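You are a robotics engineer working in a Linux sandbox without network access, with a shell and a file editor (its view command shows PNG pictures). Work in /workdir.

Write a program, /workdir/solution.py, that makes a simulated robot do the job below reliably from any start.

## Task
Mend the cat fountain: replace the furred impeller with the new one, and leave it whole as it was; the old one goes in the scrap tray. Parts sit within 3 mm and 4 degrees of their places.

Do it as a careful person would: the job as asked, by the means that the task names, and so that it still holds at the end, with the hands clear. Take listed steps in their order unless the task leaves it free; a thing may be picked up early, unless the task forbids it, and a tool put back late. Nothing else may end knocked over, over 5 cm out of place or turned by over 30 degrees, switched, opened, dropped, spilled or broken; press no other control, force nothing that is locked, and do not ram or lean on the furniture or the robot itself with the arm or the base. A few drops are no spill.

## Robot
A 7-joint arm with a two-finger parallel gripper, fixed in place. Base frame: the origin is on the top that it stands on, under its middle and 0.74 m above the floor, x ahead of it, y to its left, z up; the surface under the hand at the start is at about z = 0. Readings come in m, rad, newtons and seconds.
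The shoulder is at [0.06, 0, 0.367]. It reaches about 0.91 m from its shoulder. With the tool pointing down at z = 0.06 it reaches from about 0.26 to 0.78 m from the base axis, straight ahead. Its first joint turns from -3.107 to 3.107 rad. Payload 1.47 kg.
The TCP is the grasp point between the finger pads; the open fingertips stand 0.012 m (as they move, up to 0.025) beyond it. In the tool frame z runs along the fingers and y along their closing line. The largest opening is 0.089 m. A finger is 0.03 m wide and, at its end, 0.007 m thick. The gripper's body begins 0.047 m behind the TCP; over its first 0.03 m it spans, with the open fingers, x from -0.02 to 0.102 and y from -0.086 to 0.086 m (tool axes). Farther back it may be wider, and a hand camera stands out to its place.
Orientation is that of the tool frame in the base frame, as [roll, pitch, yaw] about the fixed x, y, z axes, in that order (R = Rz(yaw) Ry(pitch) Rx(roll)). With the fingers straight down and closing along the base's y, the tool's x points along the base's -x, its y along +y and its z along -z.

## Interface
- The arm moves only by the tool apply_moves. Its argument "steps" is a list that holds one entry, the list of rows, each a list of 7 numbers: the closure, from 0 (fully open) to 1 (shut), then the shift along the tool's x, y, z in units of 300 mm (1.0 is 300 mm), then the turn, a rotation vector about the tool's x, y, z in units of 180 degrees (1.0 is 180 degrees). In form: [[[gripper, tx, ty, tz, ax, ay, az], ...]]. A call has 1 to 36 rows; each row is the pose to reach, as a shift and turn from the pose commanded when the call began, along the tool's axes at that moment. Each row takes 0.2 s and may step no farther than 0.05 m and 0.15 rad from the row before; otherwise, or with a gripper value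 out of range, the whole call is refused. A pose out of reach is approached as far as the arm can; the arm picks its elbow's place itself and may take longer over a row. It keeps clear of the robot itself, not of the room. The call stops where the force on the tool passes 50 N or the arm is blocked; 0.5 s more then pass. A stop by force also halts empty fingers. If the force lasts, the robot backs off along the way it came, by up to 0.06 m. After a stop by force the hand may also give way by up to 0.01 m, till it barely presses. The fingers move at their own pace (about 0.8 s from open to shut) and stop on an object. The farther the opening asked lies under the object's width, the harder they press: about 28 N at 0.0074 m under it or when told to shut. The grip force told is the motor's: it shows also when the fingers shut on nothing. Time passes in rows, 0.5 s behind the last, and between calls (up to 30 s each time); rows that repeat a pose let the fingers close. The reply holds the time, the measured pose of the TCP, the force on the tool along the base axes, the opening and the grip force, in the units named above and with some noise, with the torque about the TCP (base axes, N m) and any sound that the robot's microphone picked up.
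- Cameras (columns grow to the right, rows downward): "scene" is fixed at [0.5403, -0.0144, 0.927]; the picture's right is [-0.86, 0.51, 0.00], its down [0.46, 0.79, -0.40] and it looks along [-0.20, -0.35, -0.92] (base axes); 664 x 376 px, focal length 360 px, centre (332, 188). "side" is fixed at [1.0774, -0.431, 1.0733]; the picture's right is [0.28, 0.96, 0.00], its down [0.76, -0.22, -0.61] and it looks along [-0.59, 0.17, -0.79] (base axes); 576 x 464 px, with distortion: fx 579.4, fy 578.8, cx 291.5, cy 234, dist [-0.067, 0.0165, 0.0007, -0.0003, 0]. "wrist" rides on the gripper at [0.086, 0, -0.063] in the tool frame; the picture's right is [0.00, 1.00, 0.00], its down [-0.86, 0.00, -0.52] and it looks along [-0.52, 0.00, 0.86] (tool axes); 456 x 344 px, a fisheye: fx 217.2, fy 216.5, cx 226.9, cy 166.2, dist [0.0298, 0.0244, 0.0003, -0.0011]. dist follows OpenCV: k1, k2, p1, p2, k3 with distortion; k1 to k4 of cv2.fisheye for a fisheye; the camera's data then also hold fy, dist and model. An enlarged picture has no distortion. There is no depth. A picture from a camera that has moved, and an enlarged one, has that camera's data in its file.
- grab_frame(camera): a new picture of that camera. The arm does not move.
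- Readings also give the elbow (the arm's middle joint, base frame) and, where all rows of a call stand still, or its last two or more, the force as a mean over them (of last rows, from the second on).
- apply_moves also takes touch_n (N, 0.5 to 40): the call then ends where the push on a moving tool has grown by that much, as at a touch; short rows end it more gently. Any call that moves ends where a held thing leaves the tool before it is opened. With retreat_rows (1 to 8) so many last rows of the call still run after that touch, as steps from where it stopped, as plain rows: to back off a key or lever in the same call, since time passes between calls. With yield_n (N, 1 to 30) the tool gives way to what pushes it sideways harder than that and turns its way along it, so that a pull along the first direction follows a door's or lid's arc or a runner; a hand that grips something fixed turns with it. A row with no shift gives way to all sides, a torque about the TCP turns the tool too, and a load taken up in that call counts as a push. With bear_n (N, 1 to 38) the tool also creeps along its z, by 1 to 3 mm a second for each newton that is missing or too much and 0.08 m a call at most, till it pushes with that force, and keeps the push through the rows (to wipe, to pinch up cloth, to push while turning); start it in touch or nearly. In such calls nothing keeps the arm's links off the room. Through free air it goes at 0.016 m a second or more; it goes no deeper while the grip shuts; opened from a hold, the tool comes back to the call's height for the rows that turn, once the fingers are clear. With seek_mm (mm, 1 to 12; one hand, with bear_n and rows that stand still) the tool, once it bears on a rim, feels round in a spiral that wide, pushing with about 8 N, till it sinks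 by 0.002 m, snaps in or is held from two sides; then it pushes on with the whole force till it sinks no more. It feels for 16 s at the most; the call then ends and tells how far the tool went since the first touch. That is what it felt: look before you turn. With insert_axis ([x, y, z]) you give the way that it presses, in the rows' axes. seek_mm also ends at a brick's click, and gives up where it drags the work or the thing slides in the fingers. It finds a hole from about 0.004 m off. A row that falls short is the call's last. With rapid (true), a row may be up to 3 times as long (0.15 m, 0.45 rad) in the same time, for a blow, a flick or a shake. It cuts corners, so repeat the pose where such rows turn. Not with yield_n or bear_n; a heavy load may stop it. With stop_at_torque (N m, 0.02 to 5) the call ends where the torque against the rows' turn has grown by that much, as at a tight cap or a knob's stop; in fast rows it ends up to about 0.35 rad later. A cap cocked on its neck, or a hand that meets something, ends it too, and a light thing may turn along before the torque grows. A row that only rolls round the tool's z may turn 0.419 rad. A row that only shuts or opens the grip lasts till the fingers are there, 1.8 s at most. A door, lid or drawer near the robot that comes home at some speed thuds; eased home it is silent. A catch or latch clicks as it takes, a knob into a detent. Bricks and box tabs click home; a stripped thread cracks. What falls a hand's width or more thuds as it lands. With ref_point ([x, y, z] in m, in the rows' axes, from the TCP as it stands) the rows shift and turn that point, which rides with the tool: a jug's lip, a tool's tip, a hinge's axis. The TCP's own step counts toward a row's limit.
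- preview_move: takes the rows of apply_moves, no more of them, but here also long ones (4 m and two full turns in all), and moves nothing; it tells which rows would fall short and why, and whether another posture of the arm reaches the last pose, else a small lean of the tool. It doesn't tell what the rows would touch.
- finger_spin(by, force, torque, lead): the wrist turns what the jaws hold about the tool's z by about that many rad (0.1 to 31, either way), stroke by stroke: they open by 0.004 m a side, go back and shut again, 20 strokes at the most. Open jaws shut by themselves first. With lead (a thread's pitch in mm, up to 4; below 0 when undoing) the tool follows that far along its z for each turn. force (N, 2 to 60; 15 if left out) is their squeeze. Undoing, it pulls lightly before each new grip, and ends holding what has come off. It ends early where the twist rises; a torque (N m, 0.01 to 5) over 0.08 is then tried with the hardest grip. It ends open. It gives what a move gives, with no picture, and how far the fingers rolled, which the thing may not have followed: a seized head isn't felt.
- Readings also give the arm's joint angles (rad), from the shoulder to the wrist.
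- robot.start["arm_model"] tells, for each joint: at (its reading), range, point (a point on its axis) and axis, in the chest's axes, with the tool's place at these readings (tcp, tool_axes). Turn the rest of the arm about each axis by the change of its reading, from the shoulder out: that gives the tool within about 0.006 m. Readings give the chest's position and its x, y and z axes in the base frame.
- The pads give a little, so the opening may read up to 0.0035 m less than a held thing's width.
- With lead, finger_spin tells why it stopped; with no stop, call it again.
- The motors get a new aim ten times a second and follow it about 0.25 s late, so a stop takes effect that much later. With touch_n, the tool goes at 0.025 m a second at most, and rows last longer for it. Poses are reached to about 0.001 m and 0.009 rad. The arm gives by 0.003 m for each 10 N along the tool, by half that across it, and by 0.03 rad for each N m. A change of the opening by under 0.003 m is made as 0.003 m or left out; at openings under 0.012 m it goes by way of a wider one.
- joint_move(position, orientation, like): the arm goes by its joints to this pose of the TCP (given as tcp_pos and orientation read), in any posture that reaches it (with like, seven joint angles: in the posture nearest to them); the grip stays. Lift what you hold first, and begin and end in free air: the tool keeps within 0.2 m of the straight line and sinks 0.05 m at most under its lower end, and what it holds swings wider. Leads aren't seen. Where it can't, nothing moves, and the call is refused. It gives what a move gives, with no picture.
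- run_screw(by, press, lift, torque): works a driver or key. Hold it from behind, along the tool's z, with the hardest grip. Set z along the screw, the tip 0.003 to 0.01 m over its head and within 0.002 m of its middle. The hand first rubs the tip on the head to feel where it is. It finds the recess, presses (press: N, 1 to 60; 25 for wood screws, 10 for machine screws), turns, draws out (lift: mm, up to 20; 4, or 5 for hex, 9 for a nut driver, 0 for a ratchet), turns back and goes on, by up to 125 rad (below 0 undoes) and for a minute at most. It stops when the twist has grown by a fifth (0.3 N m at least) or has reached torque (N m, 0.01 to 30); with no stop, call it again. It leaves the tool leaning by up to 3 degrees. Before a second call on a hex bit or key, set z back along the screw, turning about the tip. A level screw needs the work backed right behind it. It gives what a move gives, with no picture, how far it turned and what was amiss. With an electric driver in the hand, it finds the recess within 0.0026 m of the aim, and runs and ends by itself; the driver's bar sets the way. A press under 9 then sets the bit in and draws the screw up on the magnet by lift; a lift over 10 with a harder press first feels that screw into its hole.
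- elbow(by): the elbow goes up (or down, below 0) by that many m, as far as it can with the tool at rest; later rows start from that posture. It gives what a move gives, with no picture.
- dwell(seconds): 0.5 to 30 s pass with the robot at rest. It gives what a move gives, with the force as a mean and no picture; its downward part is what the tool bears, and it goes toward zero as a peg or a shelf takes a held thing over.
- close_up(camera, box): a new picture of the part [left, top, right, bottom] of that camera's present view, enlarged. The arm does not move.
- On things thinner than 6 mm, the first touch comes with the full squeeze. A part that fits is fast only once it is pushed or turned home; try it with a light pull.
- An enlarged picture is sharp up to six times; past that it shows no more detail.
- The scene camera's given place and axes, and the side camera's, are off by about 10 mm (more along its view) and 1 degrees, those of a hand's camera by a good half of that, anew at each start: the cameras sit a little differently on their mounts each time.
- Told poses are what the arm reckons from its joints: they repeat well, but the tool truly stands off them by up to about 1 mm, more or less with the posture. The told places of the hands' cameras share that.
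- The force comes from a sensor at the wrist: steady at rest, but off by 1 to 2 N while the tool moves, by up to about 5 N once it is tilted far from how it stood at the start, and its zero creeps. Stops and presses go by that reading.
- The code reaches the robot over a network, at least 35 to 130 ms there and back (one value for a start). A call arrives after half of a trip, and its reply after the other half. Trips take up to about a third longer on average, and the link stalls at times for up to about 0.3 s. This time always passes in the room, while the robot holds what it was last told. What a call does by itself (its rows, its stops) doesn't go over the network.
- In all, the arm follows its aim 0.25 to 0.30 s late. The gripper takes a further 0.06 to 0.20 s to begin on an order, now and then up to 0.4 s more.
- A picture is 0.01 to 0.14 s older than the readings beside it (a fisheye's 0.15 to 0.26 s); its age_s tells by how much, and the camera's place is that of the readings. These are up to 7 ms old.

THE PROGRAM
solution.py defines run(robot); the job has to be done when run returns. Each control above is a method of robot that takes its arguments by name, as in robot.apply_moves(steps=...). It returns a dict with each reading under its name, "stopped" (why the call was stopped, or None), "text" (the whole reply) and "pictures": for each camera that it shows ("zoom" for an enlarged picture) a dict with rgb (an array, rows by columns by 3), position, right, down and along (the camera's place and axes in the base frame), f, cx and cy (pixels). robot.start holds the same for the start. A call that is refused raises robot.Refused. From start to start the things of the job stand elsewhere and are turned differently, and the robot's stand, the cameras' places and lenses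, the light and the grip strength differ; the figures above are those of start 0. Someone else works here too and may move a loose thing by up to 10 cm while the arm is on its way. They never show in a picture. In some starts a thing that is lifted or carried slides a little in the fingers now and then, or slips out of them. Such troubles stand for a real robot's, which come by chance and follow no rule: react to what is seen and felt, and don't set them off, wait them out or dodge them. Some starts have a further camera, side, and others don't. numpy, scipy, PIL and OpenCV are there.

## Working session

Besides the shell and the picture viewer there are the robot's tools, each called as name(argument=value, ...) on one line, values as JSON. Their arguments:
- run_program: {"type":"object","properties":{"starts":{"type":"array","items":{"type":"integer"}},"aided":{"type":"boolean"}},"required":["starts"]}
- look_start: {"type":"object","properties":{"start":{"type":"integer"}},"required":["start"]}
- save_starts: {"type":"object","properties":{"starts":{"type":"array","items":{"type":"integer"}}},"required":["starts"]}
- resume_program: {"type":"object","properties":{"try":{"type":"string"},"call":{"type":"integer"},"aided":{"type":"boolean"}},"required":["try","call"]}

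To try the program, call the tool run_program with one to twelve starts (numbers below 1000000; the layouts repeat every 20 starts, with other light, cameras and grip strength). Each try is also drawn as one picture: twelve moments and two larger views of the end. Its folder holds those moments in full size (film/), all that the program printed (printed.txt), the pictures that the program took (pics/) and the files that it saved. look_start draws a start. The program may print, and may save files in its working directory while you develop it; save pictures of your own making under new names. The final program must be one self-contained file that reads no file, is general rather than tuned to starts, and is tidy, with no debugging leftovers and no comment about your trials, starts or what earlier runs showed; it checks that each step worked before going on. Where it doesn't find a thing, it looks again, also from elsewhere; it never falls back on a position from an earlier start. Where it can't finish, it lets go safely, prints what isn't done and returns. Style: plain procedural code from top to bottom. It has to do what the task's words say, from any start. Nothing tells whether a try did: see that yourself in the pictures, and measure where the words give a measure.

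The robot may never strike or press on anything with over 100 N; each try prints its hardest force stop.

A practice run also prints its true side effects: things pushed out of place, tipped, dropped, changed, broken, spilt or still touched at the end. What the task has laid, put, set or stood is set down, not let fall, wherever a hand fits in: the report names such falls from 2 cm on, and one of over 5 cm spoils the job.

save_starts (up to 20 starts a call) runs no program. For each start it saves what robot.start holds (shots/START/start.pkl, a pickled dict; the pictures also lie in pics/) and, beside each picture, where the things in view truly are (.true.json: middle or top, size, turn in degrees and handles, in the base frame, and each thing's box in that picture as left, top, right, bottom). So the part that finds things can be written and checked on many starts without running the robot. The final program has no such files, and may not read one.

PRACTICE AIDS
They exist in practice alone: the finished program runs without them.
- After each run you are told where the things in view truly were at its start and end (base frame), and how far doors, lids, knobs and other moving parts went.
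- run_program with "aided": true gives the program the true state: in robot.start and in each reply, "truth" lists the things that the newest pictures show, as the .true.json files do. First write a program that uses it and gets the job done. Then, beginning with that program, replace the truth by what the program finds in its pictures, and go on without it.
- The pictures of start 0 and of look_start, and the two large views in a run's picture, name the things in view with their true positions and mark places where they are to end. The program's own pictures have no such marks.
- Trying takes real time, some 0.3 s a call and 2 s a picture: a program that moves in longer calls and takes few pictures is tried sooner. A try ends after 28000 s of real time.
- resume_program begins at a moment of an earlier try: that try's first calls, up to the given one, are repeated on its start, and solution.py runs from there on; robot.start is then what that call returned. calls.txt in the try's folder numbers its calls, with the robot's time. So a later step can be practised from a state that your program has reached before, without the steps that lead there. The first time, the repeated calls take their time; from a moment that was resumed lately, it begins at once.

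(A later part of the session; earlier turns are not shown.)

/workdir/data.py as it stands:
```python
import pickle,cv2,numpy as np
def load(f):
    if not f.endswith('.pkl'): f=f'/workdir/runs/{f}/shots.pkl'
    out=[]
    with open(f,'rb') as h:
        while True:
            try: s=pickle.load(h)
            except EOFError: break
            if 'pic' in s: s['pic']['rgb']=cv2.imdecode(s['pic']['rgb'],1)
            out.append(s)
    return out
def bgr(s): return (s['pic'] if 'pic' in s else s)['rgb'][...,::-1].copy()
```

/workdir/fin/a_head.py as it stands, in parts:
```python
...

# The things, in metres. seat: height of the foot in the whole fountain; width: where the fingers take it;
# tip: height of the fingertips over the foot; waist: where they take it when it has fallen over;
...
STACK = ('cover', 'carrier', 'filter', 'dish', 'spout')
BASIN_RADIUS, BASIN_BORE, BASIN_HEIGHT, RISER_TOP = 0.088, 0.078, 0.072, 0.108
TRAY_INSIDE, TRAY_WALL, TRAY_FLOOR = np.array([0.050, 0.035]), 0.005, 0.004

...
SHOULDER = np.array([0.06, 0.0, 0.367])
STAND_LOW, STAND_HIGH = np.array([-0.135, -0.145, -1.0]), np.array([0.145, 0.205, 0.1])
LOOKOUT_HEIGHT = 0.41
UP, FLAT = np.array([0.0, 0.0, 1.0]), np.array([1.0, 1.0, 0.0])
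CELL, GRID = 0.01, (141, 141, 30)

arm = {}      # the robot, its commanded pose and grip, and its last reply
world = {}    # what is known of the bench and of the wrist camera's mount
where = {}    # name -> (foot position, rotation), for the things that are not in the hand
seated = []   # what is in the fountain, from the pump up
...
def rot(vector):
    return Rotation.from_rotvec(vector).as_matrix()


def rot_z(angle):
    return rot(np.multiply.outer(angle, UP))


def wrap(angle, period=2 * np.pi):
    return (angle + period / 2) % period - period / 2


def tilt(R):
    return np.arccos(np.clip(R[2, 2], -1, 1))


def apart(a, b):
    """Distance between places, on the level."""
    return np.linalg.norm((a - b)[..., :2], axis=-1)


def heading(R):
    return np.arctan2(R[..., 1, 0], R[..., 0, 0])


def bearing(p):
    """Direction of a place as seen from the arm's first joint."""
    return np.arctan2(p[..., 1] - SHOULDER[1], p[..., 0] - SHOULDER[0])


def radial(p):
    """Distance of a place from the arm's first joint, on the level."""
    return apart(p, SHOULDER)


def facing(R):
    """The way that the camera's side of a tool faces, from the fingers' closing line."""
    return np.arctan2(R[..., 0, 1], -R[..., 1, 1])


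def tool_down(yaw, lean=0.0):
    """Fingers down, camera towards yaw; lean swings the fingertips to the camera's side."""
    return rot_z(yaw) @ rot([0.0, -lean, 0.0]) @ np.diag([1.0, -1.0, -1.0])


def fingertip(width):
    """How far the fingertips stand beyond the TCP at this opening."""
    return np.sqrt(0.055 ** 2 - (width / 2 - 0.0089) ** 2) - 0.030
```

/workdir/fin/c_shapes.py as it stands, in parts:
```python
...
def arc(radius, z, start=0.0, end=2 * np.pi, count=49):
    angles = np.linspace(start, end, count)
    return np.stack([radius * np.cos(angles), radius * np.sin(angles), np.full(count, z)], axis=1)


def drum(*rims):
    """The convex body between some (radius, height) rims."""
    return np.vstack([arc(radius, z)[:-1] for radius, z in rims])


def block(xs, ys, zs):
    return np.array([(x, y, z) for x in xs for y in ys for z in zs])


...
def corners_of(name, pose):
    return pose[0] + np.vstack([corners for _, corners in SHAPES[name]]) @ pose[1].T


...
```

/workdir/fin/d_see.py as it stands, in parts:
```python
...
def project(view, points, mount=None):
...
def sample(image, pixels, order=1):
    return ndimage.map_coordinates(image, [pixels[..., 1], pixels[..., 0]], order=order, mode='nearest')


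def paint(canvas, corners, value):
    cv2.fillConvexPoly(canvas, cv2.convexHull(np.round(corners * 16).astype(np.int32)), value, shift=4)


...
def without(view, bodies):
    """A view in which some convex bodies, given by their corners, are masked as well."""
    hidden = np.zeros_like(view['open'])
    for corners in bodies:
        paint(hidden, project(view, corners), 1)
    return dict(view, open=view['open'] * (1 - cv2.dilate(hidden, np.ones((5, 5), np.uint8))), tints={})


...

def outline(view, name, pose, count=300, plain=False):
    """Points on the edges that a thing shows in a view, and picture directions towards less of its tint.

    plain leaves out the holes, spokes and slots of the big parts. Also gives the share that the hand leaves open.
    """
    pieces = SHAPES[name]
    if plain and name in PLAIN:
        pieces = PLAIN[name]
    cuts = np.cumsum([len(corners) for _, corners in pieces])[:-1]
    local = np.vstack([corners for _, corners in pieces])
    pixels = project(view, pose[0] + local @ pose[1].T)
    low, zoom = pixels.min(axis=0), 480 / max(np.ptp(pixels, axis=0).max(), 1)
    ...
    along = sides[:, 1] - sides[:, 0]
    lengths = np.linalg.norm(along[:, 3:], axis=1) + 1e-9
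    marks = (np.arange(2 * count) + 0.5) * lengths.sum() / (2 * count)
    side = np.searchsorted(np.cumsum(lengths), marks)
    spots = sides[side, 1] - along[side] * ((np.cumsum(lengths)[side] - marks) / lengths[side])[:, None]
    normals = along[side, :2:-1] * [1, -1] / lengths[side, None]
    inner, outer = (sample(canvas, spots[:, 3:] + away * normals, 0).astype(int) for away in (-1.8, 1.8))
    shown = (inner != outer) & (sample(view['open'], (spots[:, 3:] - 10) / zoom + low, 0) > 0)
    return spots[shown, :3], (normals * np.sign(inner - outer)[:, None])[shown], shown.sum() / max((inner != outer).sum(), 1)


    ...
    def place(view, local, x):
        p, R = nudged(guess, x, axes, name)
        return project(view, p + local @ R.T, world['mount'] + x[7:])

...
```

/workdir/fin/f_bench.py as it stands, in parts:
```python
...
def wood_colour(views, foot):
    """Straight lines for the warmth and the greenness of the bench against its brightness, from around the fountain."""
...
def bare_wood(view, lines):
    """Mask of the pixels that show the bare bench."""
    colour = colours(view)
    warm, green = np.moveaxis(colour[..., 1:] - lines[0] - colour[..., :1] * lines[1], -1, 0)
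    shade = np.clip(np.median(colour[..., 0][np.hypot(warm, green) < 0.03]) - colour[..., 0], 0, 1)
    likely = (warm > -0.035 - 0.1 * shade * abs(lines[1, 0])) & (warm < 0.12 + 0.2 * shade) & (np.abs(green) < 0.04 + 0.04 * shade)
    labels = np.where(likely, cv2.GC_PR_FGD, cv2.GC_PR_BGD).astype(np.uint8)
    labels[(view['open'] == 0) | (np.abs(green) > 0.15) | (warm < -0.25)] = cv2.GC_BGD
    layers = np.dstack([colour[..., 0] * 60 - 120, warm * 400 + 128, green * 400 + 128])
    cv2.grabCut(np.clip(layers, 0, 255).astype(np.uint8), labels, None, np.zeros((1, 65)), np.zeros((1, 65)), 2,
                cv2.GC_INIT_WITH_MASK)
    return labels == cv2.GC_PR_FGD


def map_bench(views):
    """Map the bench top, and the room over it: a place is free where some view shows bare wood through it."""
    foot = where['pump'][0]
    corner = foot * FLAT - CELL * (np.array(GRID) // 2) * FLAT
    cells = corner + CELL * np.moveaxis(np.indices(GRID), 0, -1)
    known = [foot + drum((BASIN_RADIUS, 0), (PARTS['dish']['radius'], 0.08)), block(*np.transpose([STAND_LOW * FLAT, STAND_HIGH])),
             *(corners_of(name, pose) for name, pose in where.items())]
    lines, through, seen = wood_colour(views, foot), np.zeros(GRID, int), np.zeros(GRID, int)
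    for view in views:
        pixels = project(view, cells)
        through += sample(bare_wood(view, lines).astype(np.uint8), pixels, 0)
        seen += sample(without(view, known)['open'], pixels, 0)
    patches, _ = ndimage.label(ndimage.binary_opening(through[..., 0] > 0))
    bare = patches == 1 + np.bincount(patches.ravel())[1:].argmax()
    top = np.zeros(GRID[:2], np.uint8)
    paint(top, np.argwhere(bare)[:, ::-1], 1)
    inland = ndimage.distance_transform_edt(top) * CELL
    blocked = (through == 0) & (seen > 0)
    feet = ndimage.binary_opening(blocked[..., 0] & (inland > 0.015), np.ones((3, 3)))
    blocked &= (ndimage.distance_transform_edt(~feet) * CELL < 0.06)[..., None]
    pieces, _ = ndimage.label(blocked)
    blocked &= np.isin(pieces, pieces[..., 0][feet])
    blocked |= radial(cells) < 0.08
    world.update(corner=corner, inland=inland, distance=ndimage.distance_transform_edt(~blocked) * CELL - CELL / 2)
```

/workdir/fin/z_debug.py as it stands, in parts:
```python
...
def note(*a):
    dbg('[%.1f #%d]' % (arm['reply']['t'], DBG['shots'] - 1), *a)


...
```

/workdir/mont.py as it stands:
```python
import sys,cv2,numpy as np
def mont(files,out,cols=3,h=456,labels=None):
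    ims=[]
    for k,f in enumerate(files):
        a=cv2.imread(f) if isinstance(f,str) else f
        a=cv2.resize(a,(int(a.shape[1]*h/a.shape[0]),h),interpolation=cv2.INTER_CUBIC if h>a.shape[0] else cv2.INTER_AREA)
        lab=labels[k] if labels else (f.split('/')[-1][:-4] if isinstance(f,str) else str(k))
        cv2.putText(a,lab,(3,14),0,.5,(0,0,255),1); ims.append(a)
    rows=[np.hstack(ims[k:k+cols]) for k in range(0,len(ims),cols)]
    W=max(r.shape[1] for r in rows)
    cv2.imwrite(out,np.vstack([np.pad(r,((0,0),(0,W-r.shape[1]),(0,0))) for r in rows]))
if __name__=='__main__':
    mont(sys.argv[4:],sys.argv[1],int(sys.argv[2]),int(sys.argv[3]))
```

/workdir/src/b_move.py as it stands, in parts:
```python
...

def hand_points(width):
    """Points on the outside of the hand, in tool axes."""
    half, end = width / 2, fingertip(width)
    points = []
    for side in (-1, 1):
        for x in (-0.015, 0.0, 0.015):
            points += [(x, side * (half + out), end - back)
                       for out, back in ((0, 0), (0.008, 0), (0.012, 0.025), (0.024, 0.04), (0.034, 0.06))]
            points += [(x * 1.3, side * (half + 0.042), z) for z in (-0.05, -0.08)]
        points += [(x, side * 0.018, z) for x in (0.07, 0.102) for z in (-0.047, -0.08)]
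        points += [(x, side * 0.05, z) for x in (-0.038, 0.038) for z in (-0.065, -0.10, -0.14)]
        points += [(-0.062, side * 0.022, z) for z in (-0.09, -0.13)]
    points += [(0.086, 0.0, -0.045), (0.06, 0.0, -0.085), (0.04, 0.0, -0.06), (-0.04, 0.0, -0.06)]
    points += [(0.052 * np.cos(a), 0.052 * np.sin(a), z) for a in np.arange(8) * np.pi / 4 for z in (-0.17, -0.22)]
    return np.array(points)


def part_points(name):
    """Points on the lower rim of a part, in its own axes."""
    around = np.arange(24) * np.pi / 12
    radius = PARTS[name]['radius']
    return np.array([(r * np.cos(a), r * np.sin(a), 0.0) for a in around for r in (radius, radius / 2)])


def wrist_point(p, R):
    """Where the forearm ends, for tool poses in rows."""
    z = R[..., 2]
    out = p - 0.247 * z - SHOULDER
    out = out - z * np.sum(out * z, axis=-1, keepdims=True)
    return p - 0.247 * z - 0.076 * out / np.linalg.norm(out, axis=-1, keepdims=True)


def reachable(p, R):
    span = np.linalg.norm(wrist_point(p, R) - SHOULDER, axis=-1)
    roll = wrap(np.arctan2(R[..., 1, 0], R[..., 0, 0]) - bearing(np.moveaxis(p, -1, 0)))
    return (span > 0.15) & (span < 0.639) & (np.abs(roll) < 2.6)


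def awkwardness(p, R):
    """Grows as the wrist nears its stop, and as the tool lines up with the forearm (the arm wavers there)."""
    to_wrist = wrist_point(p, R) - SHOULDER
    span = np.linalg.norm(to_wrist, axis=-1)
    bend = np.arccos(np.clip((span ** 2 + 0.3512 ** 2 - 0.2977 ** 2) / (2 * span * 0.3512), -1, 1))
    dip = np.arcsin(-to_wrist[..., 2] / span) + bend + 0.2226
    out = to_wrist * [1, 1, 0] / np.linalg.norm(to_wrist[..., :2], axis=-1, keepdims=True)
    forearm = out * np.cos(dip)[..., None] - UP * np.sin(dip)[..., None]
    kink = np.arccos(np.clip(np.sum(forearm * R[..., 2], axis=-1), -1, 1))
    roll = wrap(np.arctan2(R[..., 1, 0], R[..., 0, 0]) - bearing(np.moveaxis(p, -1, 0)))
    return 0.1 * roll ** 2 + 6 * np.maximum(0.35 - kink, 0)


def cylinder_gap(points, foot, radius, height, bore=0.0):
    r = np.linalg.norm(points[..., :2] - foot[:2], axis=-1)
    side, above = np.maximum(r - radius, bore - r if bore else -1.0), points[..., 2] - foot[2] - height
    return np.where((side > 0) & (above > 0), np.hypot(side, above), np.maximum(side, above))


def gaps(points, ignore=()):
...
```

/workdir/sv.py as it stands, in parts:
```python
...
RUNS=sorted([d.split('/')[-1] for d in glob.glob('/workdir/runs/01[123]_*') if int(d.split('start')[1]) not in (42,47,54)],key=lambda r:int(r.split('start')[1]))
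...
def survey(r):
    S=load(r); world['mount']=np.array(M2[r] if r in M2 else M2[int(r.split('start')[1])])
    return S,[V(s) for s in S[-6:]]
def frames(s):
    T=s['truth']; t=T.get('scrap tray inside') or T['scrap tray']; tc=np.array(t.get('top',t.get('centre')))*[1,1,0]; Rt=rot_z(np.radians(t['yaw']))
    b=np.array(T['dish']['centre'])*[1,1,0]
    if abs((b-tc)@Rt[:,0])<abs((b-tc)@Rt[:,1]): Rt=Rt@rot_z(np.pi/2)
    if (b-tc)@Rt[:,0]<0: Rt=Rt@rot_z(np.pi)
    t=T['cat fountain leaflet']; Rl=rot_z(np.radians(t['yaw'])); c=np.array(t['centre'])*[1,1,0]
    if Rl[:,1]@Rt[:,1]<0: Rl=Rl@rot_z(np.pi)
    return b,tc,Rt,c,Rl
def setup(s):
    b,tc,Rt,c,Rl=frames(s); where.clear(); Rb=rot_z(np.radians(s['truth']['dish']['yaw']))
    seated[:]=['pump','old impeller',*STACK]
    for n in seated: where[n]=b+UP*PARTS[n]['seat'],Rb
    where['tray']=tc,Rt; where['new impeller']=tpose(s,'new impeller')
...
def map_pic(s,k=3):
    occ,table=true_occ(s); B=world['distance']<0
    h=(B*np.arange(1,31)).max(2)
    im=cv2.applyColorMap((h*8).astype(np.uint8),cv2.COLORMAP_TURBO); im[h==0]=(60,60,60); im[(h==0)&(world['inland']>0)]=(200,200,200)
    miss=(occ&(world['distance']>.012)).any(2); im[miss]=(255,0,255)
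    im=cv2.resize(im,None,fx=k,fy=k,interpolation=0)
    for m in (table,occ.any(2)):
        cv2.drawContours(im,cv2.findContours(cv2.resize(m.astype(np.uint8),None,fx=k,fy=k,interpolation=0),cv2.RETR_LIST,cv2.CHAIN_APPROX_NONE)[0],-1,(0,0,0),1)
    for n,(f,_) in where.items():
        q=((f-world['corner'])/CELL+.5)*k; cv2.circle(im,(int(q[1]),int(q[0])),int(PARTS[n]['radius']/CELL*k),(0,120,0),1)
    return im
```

View /workdir/v1.png

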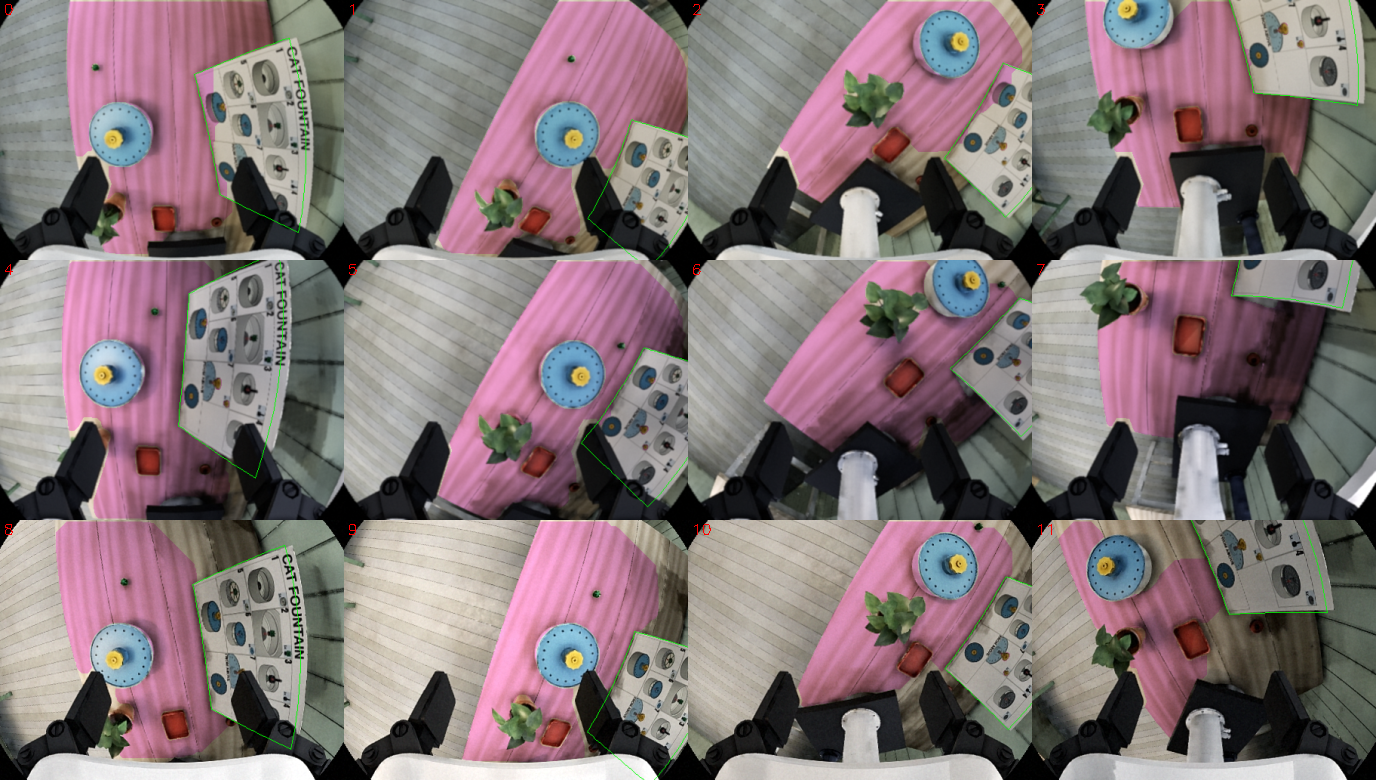

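```bash
cd /workdir; python - <<'E'
s=open('fin/a_head.py').read()
a=s.index('# The things, in metres'); b=s.index('STACK =')
s=s[:a]+'''# The things, in metres. seat: height of the foot in the whole fountain; body: height of its wide part;
# width: where the fingers take it; tip: height of the fingertips over the foot; waist: where they take it
# when it has fallen over; ribs: edges that they go between; fold: its turning symmetry (0: round);
# tint: weights of log red, green and blue that make it stand out; spot: size of its patch of that tint.
PARTS = {
    'spout': dict(seat=0.092, height=0.031, body=0.031, radius=0.0235, width=0.0463, tip=0.010, waist=0.025,
                  ribs=10, fold=10, tint=(0, 1, -1.2), spot=0.013),
    'dish': dict(seat=0.066, height=0.026, body=0.014, radius=0.090, width=0.0495, tip=0.0130,
                 fold=18, tint=(-1, 0.5, 1), spot=0.045),
    'filter': dict(seat=0.053, height=0.022, body=0.009, radius=0.066, width=0.039, tip=0.0115,
                   fold=6, tint=(-1.2, 1.2, -0.2), spot=0.012),
    'carrier': dict(seat=0.050, height=0.030, body=0.013, radius=0.081, width=0.027, tip=0.010,
                    fold=24, tint=(-0.8, -0.4, 0.2), spot=0.04),
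    'cover': dict(seat=0.019, height=0.089, body=0.028, radius=0.026, width=0.016, tip=0.040, waist=0.052,
                  fold=0, tint=(-0.3, -0.3, 0), spot=0.016),
    'old impeller': dict(seat=0.014, height=0.027, body=0.027, radius=0.011, width=0.022, tip=0.0155, waist=0.020,
                         ribs=6, fold=2, tint=(0.6, -0.3, -1), spot=0.007),
    'new impeller': dict(seat=0.014, height=0.027, body=0.027, radius=0.011, width=0.022, tip=0.0155, waist=0.020,
                         ribs=6, fold=6, tint=(-1, 0.6, 0), spot=0.007),
    'pump': dict(seat=0.0, height=0.027, body=0.027, radius=0.026, width=0.043,
                 fold=0, tint=(-0.3, -0.3, 0), spot=0.016),
    'tray': dict(height=0.022, radius=0.068, fold=2, tint=(0.8, -1, 0), spot=0.028),
}
'''+s[b:]
s=s.replace("BASIN_RADIUS, BASIN_BORE, BASIN_HEIGHT, RISER_TOP = 0.088, 0.078, 0.072, 0.108","BASIN_RADIUS, BASIN_BORE, BASIN_HEIGHT = 0.088, 0.078, 0.072")
s=s.replace("TRAY_INSIDE, TRAY_WALL, TRAY_FLOOR = np.array([0.050, 0.035]), 0.005, 0.004","TRAY_INSIDE, TRAY_OUTSIDE, TRAY_FLOOR = np.array([0.050, 0.035]), np.array([0.055, 0.040]), 0.004")
s=s.replace("STAND_LOW, STAND_HIGH = np.array([-0.135, -0.145, -1.0]), np.array([0.145, 0.205, 0.1])","STAND_LOW, STAND_HIGH = np.array([-0.135, -0.145, 0.0]), np.array([0.145, 0.205, 0.1])")
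s=s.replace("arm = {}      # the robot, its commanded pose and grip, and its last reply","arm = {}      # the robot, its commanded pose and opening, what it holds and how, and its last reply")
s=s.replace('''def tool_down(''','''def joint_gap(*gaps):
    """Distance from a body, given the distances from its faces along axes at right angles."""
    gaps = np.array(gaps)
    return np.linalg.norm(np.maximum(gaps, 0), axis=0) + np.minimum(gaps.max(axis=0), 0)


def cylinder_gap(points, pose, radius, height, bore=-1.0):
    x, y, z = np.moveaxis((points - pose[0]) @ pose[1], -1, 0)
    out = np.hypot(x, y)
    return joint_gap(np.maximum(out - radius, bore - out), np.maximum(z - height, -z))


def tool_down(''')
open('fin/a_head.py','w').write(s)

s=open('fin/d_see.py').read()
s=s.replace('''def outline(view''','''def screened(view, points):
    """Which points lie behind the basin's wall or down in the pump."""
    if 'pump' not in where or apart(points, where['pump'][0]).min() > 0.2:
        return np.zeros(len(points), bool)
    rays = points + np.multiply.outer(np.linspace(0, 0.5, 24), view['position'] - points)
    return ((cylinder_gap(rays, where['pump'], BASIN_RADIUS, BASIN_HEIGHT, BASIN_BORE + 0.003).min(axis=0) < 0)
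            | (cylinder_gap(points, where['pump'], 0.015, PARTS['pump']['height']) < 0))


def outline(view''')
s=s.replace('''    return spots[shown, :3], (normals * np.sign(inner - outer)[:, None])[shown], shown.sum() / max((inner != outer).sum(), 1)
''','''    shown &= ~screened(view, pose[0] + spots[:, :3] @ pose[1].T)
    share = shown.sum() / max((inner != outer).sum(), 1)
    return spots[shown, :3], (normals * np.sign(inner - outer)[:, None])[shown], share
''').replace("Also gives the share that the hand leaves open.","Also gives the share of it that is in view.")
open('fin/d_see.py','w').write(s)

s=open('fin/f_bench.py').read()
s=s.replace('''    likely = (warm > -0.035 - 0.1 * shade * abs(lines[1, 0])) & (warm < 0.12 + 0.2 * shade) & (np.abs(green) < 0.04 + 0.04 * shade)
''','''    likely = ((warm > -0.035 - 0.6 * shade * abs(lines[1, 0])) & (warm < 0.12 + 0.2 * shade)
              & (np.abs(green) < 0.04 + 0.04 * shade))
''')
a=s.index('def map_bench')
s=s[:a]+'''def map_bench(views):
    """Map the bench top, and the clutter on it: a place is free where some view shows bare wood through it."""
    foot = where['pump'][0]
    corner = (foot - CELL * (np.array(GRID) // 2)) * FLAT
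    cells = corner + CELL * np.moveaxis(np.indices(GRID), 0, -1)
    known = [foot + drum((BASIN_RADIUS + 0.005, 0), (BASIN_RADIUS + 0.005, 0.08)), block(*zip(STAND_LOW, STAND_HIGH)),
             *(corners_of(name, pose) for name, pose in where.items())]
    lines, pixels = wood_colour(views, foot), [project(view, cells) for view in views]
    free = sum(sample(bare_wood(view, lines).astype(np.uint8), at, 0) for view, at in zip(views, pixels)) > 0
    patches, _ = ndimage.label(ndimage.binary_opening(free[..., 0]))
    top = np.zeros(GRID[:2], np.uint8)
    paint(top, np.argwhere(patches == 1 + np.bincount(patches.ravel())[1:].argmax())[:, ::-1], 1)
    inland = ndimage.distance_transform_edt(top) * CELL
    seen, hiding = np.zeros(GRID, int), np.zeros(GRID, int)
    for view, at in zip(views, pixels):
        shown, eye = sample(without(view, known)['open'], at, 0), view['position']
        behind = eye + (cells - eye) * (eye[2] / (eye[2] - cells[..., 2:]))
        seen += shown
        hiding += shown * (sample(inland, (behind - corner)[..., 1::-1] / CELL, 0) > 0.015)
    solid = ndimage.binary_opening(~free & (hiding > 1), np.ones((2, 2, 2)))
    blocked = ~free & (seen > 0) & (ndimage.distance_transform_edt(~solid.any(axis=2)) * CELL < 0.04)[..., None]
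    pieces, _ = ndimage.label(blocked)
    blocked &= np.isin(pieces, pieces[..., :10][solid[..., :10]])
    blocked |= radial(cells) < 0.08
    distance = ndimage.distance_transform_edt(~blocked) - ndimage.distance_transform_edt(blocked)
    world.update(corner=corner, inland=inland, clutter=(distance - np.sign(distance) / 2) * CELL)


def clutter_gap(points):
    """Distance of points from what stands about on the bench."""
    gap = ndimage.map_coordinates(world['clutter'], np.moveaxis((points - world['corner']) / CELL, -1, 0),
                                  order=1, mode='nearest')
    return joint_gap(gap, points[..., 2] - GRID[2] * CELL)


def things_gap(points, ignore=()):
    """Distance of points from the robot's stand, the basin, the tray and the parts."""
    gaps = [joint_gap(*np.moveaxis(np.maximum(STAND_LOW - points, points - STAND_HIGH), -1, 0)),
            cylinder_gap(points, where['pump'], BASIN_RADIUS + 0.002, BASIN_HEIGHT, BASIN_BORE)]
    for name, pose in where.items():
        part = PARTS[name]
        if name == 'tray':
            across = np.abs((points - pose[0]) @ pose[1][:, :2])
            wall = np.maximum((across - TRAY_OUTSIDE).max(axis=-1), (TRAY_INSIDE - across).min(axis=-1))
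            gaps.append(joint_gap(wall, points[..., 2] - part['height']))
        elif name not in ignore:
            gaps += [cylinder_gap(points, pose, part['radius'], part['body']),
                     cylinder_gap(points, pose, part['width'] / 2, part['height'])]
    return np.min(gaps, axis=0)
'''
open('fin/f_bench.py','w').write(s)

old=open('src/b_move.py').read()
hp=old[old.index('def hand_points'):old.index('def part_points')]
open('fin/g_plan.py','w').write('''

# ---------------------------------------------------------------- planning

'''+hp+'''def part_points(name):
    """Points on the outside of a part, in its own axes."""
    part = PARTS[name]
    rims = [(part['radius'] * share, 0.0) for share in (0.25, 0.5, 0.75, 1)]
    rims += [(part['radius'], part['body']), (part['width'] / 2, part['height'])]
    return np.vstack([arc(radius, z, count=21)[1:] for radius, z in rims])


def carried(width):
    """Points on the hand and on what it holds, in tool axes."""
    if not arm['held']:
        return hand_points(width)
    foot, R = arm['grasp']
    return np.vstack([hand_points(PARTS[arm['held']]['width']), foot + part_points(arm['held']) @ R.T])


def wrist_point(p, R):
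    """Where the forearm ends, for tool poses in rows."""
    z = R[..., 2]
    out = p - 0.247 * z - SHOULDER
    out = out - z * np.sum(out * z, axis=-1, keepdims=True)
    return p - 0.247 * z - 0.076 * out / np.linalg.norm(out, axis=-1, keepdims=True)


def stretch(p, R):
    return np.linalg.norm(wrist_point(p, R) - SHOULDER, axis=-1)


def awkwardness(p, R):
    """Grows as the wrist nears its stop, and as the tool lines up with the forearm. Infinite out of reach."""
    to_wrist, span = wrist_point(p, R) - SHOULDER, stretch(p, R)
    bend = np.arccos(np.clip((span ** 2 + 0.3512 ** 2 - 0.2977 ** 2) / (2 * span * 0.3512), -1, 1))
    dip = np.arcsin(-to_wrist[..., 2] / span) + bend + 0.2226
    out = to_wrist * FLAT / np.linalg.norm(to_wrist * FLAT, axis=-1, keepdims=True)
    forearm = out * np.cos(dip)[..., None] - UP * np.sin(dip)[..., None]
    kink = np.arccos(np.clip(np.sum(forearm * R[..., 2], axis=-1), -1, 1))
    roll = wrap(facing(R) - bearing(p))
    cost = 0.1 * roll ** 2 + 6 * np.maximum(0.35 - kink, 0) + 20 * np.maximum(span - 0.62, 0)
    return np.where((span > 0.15) & (span < 0.639) & (np.abs(roll) < 2.5), cost, np.inf)


def room(p, R, local, ignore=()):
    """Least distances of points of the tool from the known things and from the clutter, for tool poses in rows."""
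    points = p[..., None, :] + local @ np.swapaxes(R, -1, -2)
    wrist = wrist_point(p, R)[..., None, :]
    forearm = wrist + (SHOULDER + 0.25 * UP - wrist) * np.array([[0.0], [0.15], [0.3]])
    return [np.minimum(gap(points).min(axis=-1), gap(forearm).min(axis=-1) - 0.055)
            for gap in (lambda at: things_gap(at, ignore), clutter_gap)]


def ground_cost(p, R, width):
    lowest = p[..., 2] + (R[..., 2, :] @ hand_points(width).T).min(axis=-1)
    return np.where(lowest > 0.0018, 200 * np.maximum(0.007 - lowest, 0), np.inf)


def pose_cost(p, R, width, ignore):
    """How unwelcome tool poses in rows are, together with the way down to them."""
    p, R = np.broadcast_arrays(p[..., None], R)
    p = p[..., 0]
    cost = np.maximum(awkwardness(p, R), awkwardness(p + 0.06 * UP, R)) + ground_cost(p, R, width)
    fine = np.isfinite(cost)
    things, clutter = np.minimum(*(room(p[fine] + rise * UP, R[fine], hand_points(width), ignore) for rise in (0, 0.06)))
    cost[fine] += (np.where(things > 0.003, 100 * np.maximum(0.02 - things, 0), np.inf)
                   + 80 * np.maximum(0.025 - clutter, 0))
    return cost


def tool_for(pose, grasp):
    """The tool poses that hold a part at some poses. grasp is the part's pose in tool axes."""
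    R = pose[1] @ grasp[1].T
    return pose[0] - R @ grasp[0], R


def grasps(name):
    """Ways to hold a part, up to a turn about its axis, each with a cost."""
    part, found = PARTS[name], []
    end = fingertip(part['width'])
    for lean in np.arange(-5, 6) * 0.1:
        R = tool_down(0.0, lean)
        tcp = UP * (part['tip'] + 0.015 * abs(np.sin(lean))) - R[:, 2] * end
        found.append((6 * abs(lean), (-R.T @ tcp, R.T)))
    if 'waist' in part and tilt(where[name][1]) > 0.3:
        for lean, aside, depth in block(np.arange(-18, 19) * 0.13, (-0.009, 0, 0.009), (0.011, 0.007, 0.004)):
            R = tool_down(0.0, lean)
            tcp = UP * part['waist'] - R @ [aside, 0, end - depth]
            if abs(lean) > 0.3:
                found.append((4 + 0.5 * abs(lean) + 40 * abs(aside) - 120 * depth, (-R.T @ tcp, R.T)))
    return found


def on_axis(place):
    """The things that stand one over the other at a place."""
    return [name for name, (foot, R) in where.items() if apart(foot, place) < 0.012 and tilt(R) < 0.1]


def bench_spots(name, kept=()):
    """Free places for a part on the bench, or on a flat part that is needed later, and their costs."""
    radius, fountain = PARTS[name]['radius'], where['pump'][0]
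    cells = np.argwhere(world['inland'] > max(0.8 * radius, 0.05))
    feet, inland = world['corner'] + CELL * np.pad(cells, ((0, 0), (0, 1))), world['inland'][tuple(cells.T)]
    free = np.min([np.minimum(clutter_gap(feet + z * UP), things_gap(feet + z * UP, [name]))
                   for z in np.arange(0, 0.11, 0.02)], axis=0)
    for foot, size in [*kept, (fountain, BASIN_RADIUS), (where['tray'][0], TRAY_INSIDE[0])]:
        free = np.minimum(free, apart(feet, foot) - size)
    free -= radius
    costs = (2 * apart(feet, fountain) + 10 * np.maximum(radial(feet) - 0.66, 0) + 10 * np.maximum(0.33 - radial(feet), 0)
             + 10 * np.maximum(0.1 - inland, 0) + 100 * np.maximum(0.025 - free, 0))
    if 'waist' in PARTS[name]:
        costs += 15 * np.maximum(0.08 - free, 0)
    usable = np.flatnonzero((free > 0.012) & (radial(feet) < 0.78) & (cells % 2 == 0).all(axis=1))
    best = usable[np.argsort(costs[usable])[:120]]
    feet, costs = list(feet[best]), list(costs[best])
    for below in STACK[STACK.index(name) + 1:-1] if name in STACK[1:] else ():
        foot, R = where[below]
        if below not in seated and tilt(R) < 0.1 and all(where[other][0][2] <= foot[2] for other in on_axis(foot)):
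            feet.append(foot + PARTS[below]['height'] * UP)
            costs.append(2.5)
    return np.reshape(feet, (-1, 3)), np.array(costs)


def tray_spots():
    foot, R = where['tray']
    local = block(np.linspace(-0.024, 0.024, 5), (-0.01, 0.0, 0.01), [0.0])
    return foot * FLAT + local @ R.T + TRAY_FLOOR * UP, 20 * np.linalg.norm(local, axis=1)


def resting(name, R):
    """Where a part's foot is when it rests on the origin in a rotation."""
    return -UP * corners_of(name, (np.zeros(3), R))[:, 2].min()


def best_end(name, grasp, R, spots):
    """The cheapest pose for a held part at one of some spots, turned at will about the upright, and its cost."""
    feet, costs = spots
    if not len(feet):
        return np.inf, None
    feet, turns = feet + (resting(name, R) if tilt(R) > 0.1 else 0), rot_z(np.arange(24) * np.pi / 12) @ R
    ignore = [name, *(other for foot in feet if foot[2] > 0.02 and tilt(R) < 0.1 for other in on_axis(foot))]
    cost = pose_cost(*tool_for((feet[:, None], turns), grasp), PARTS[name]['width'] + 0.016, ignore) + costs[:, None]
    spot, turn = np.unravel_index(cost.argmin(), cost.shape)
    return cost[spot, turn], (feet[spot], turns[turn])


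def seat_of(name):
    return where['pump'][0] + PARTS[name]['seat'] * UP


def plan(name, goal):
    """How to take a part to its seat, the tray or the bench: the grasp, and the part's pose at the end."""
    part, (foot, R) = PARTS[name], where[name]
    width, fallen = part['width'] + 0.02, tilt(R) > 0.3
    spins = np.arange(60) * np.pi / 30 + (np.arctan2(R[2, 1], R[2, 0]) if tilt(R) > 0.1 else 0)
    ribbing = 0.3 * (1 + np.cos(part['ribs'] * (spins + np.pi / 2))) if 'ribs' in part and not fallen else 0
    tilts = [(0.0, 0.0)]
    if fallen and 'waist' in part and goal != 'seat':
        tilts += [(0.0 if goal == 'tray' else 8.0, angle) for angle in (-1.4, 1.4, *[np.pi] * (goal == 'tray'))]
    options = []
    for cost, grasp in grasps(name):
        tools = tool_for((foot, R @ rot_z(spins)), grasp)
        taking = cost + ribbing + 3 * np.abs(tools[1][:, 2, 1]) + pose_cost(*tools, width, [name, *on_axis(foot)])
        for extra, angle in tilts:
            tipped = rot([0.0, angle, 0.0])
            least = taking.min() + extra + ground_cost(*tool_for((resting(name, tipped) * (angle != 0), tipped), grasp), width)
            if np.isfinite(least):
                options.append((least, grasp, taking + extra, tipped))
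    best = (np.inf, None, None, None)
    if goal != 'seat':
        spots = tray_spots() if goal == 'tray' else bench_spots(name, world['kept'])
    for count, (least, grasp, taking, tipped) in enumerate(sorted(options, key=lambda option: option[0])):
        if least > best[0] - 0.3 or (count > 12 and np.isfinite(best[0])):
            break
        if goal == 'seat':
            yaws = world['yaw'][name] + np.arange(6) * np.pi / 3 * (name == 'new impeller')
            turns = rot_z(np.add.outer(yaws, spins).ravel())
            cost = pose_cost(*tool_for((seat_of(name), turns), grasp), width, [name, *seated]) + np.tile(taking, 6)
            cost, spin, end = cost.min(), spins[cost.argmin() % 60], (seat_of(name), turns[cost.argmin()])
        else:
            cost, end = best_end(name, grasp, tipped, spots)
            cost, spin = cost + taking.min(), spins[taking.argmin()]
        if cost < best[0]:
            best = (cost, grasp, rot_z(-spin), end)
    cost, grasp, back, end = best
    if grasp is None:
        return None
    note('plan', name, goal, 'cost %.2f lean %.2f' % (cost, tilt(-grasp[1])), end[0].round(3), 'tilt %.1f' % tilt(end[1]))  #DEBUG
    return (grasp[0], grasp[1] @ back), (end[0], end[1] @ back)
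''')
E
sed -i "s/world\['distance'\]/world['clutter']/g" sv.py
cat > e.py <<'E'
import os,time; os.environ['VIS']='a_head c_shapes d_see f_bench'
from sv import *
ims=[]; maps={}
for k,r in enumerate(RUNS):
    S,W=survey(r); setup(S[-1]); t=time.time(); map_bench(W); ims.append(map_pic(S[-1],2)); maps[r]=dict(world)
pickle.dump(maps,open('maps.pkl','wb'))
print(time.time()-t)
mont(ims,'v1.png',5,250,[r[-2:] for r in RUNS])
E
python e.py
```

```text
2.2403957843780518
```

View /workdir/v1.png

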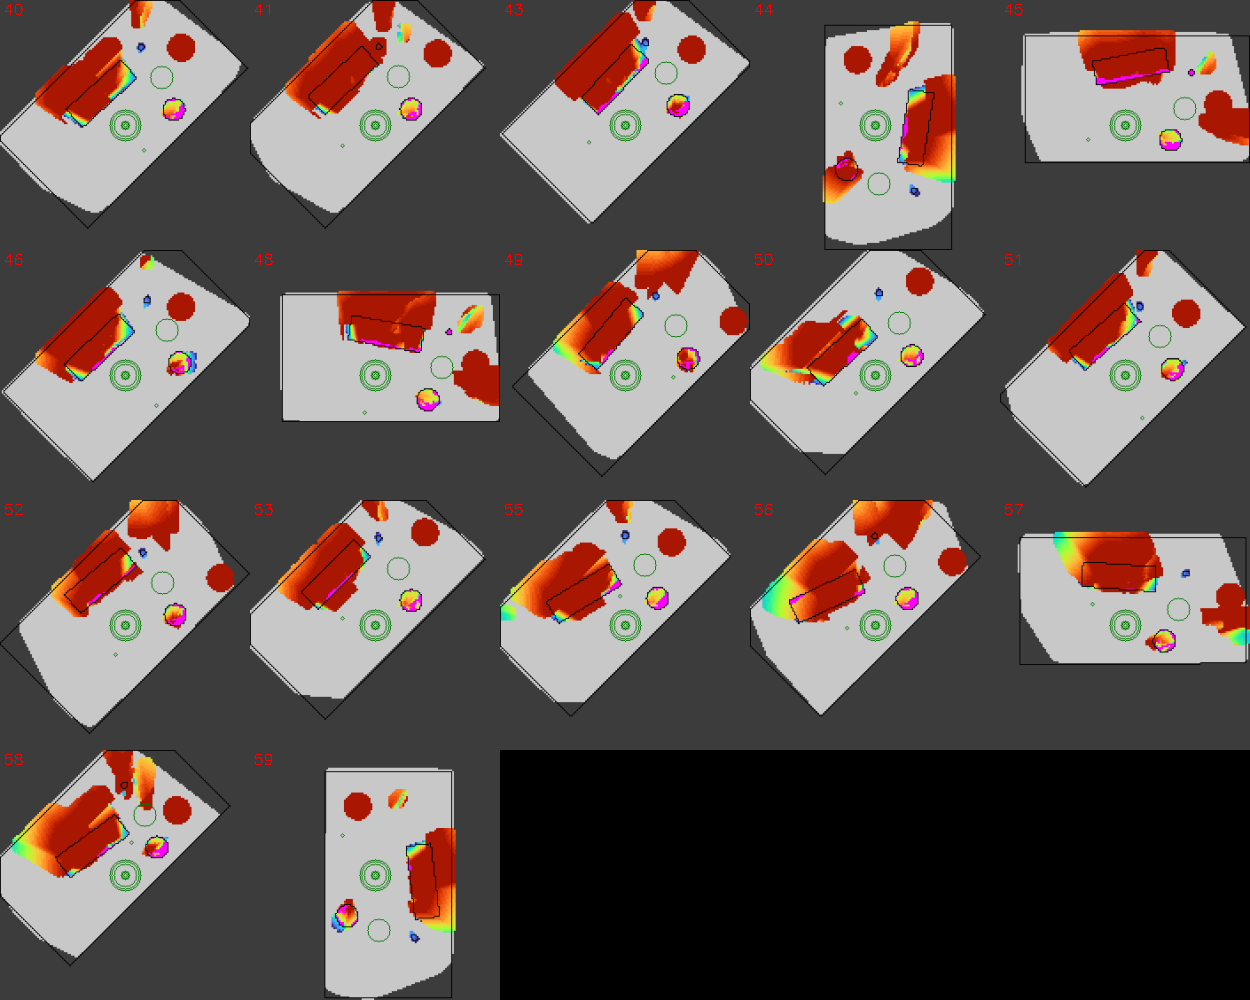

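```bash
cd /workdir; cat >> sv.py <<'E'
def true_gap(s):
    b,tc,Rt,c,Rl=frames(s)
    def gap(X):
        P=tc+Rt@[.08,.18,0]
        g=np.minimum(cylinder_gap(X,(P+.08*UP,np.eye(3)),.075,.11),cylinder_gap(X,(P,np.eye(3)),.04,.1))
        L=(X-c)@Rl
        return np.minimum(g,joint_gap(abs(L[...,0])-.21,(L[...,1]-.097+L[...,2]*.55)*.876,L[...,2]-.265,-.1-L[...,1]))
    return gap
E
cat > e.py <<'E'
import os,time; os.environ['VIS']='a_head c_shapes d_see f_bench g_plan'
from sv import *
import vis
vis.note=lambda *a:None
maps=pickle.load(open('maps.pkl','rb')); arm['held']=None
for r in RUNS:
    s=load(r)[-1]; setup(s); world.update(maps[r]); gap=true_gap(s); t=time.time()
    world['yaw']={n:heading(where['dish'][1]) for n in PARTS}; world['kept']=[]
    for n in ('dish','filter','carrier'):
        f,c=bench_spots(n,world['kept'])
        if len(c) and c[0]<2.5: world['kept'].append((f[0],PARTS[n]['radius']))
    out=[]
    for n,g in [*((n,'bench') for n in STACK[::-1]),('old impeller','tray'),*((n,'seat') for n in ('new impeller',*STACK))]:
        pl=plan(n,g); world['kept']=[]
        if pl is None: out.append(n+':NONE'); break
        gr,end=pl; H=hand_points(PARTS[n]['width']+.02)
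        tg=[gap(p+H@R.T).min() for p,R in (tool_for(where[n],gr),tool_for(end,gr))]+[gap(end[0]+part_points(n)@end[1].T).min()]
        lean=tilt(-gr[1]); txt=''
        if min(tg)<.015: txt+=' gap%s'%np.round(np.array(tg)*1000).astype(int)
        if lean>.05: txt+=' L%.1f'%lean
        if g=='bench' and end[0][2]>.01: txt+=' pile'
        if g=='bench' and apart(end[0],where['pump'][0])>.3: txt+=' far%.2f'%apart(end[0],where['pump'][0])
        if txt: out.append(n[:6]+'>'+g[0]+txt)
        where[n]=end
        if n in seated: seated.remove(n)
        if g=='seat': seated.append(n)
    print(r[-2:],'%.0fs'%(time.time()-t),' | '.join(out))
E
python e.py
```

```text
40 4s spout>b L0.2 | dish>b L0.1 | carrie>b pile | old im>t gap[104   7 120] L0.4 | dish>s L0.1 | spout>s L0.2
41 3s dish>b L0.1 | filter>b L0.1 | carrie>b pile | new im>s L0.2 | filter>s L0.1 | dish>s L0.1
43 3s filter>b L0.1 | carrie>b pile | cover>b L0.1 | old im>t L0.2 | new im>s L0.3 | cover>s L0.1 | filter>s L0.1
44 4s spout>b far0.32 | dish>b gap[144  10  48] | carrie>b L0.2 far0.55 | cover>b L0.1 | old im>t L0.1 | new im>s L0.1 | cover>s L0.1 | carrie>s L0.2
45 3s dish>b gap[130  63  15] | filter>b L0.1 | carrie>b pile | old im>t L0.3 | new im>s L0.3 | filter>s L0.1
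46 4s carrie>b pile | cover>b L0.1 | old im>t gap[119   2 121] L0.4 | new im>s L0.1 | cover>s L0.1
48 3s dish>b L0.1 | filter>b L0.1 | carrie>b L0.2 | old im>t L0.3 | carrie>s L0.2 | filter>s L0.1 | dish>s L0.1
49 4s filter>b L0.1 | carrie>b pile | cover>b far0.38 | old im>t L0.2 | new im>s L0.2 | filter>s L0.1
50 5s dish>b gap[107  24  13] L0.1 far0.48 | filter>b gap[107  13  55] L0.1 far0.39 | carrie>b L0.2 far0.55 | new im>s L0.1 | carrie>s L0.2 | filter>s gap[ 13 107  95] L0.1 | dish>s L0.1
51 4s spout>b L0.1 | carrie>b pile | old im>t L0.2 | spout>s L0.1
52 4s spout>b gap[164  10  64] L0.1 | carrie>b pile | cover>b L0.1 | old im>t L0.1 | new im>s L0.1 | cover>s L0.1 | spout>s gap[ 10 164 192] L0.1
53 4s filter>b gap[127  13  53] L0.2 far0.40 | carrie>b pile | new im>s L0.1 | filter>s gap[ 13 127 107] L0.2
55 4s dish>b L0.2 | filter>b L0.1 far0.56 | carrie>b L0.1 pile | cover>b L0.1 | old im>t L0.2 | new im>s L0.1 | cover>s L0.1 | carrie>s L0.1 | filter>s L0.1 | dish>s L0.2
56 4s spout>b far0.38 | dish>b L0.3 | filter>b gap[111  10  26] L0.1 | carrie>b gap[100  11  15] pile | cover>b gap[100  -9  47] | cover>s gap[-10  98 139] | carrie>s gap[13 98 83] | filter>s gap[ 9 98 97] | dish>s L0.3
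57 5s dish>b L0.1 far0.53 | carrie>b L0.2 far0.42 | cover>b L0.1 far0.33 | old im>t L0.3 | new im>s L0.4 | cover>s L0.1 | carrie>s L0.2 | dish>s L0.1
58 3s filter>b pile | carrie>b pile | old im>t L0.3 | new im>s gap[ -9 113 149] L0.3
59 4s dish>b gap[136  11  49] | carrie>b far0.64 | cover>b L0.1 far0.45 | new im>s L0.3 | cover>s L0.1 | dish>s gap[ 11 136 115]
```

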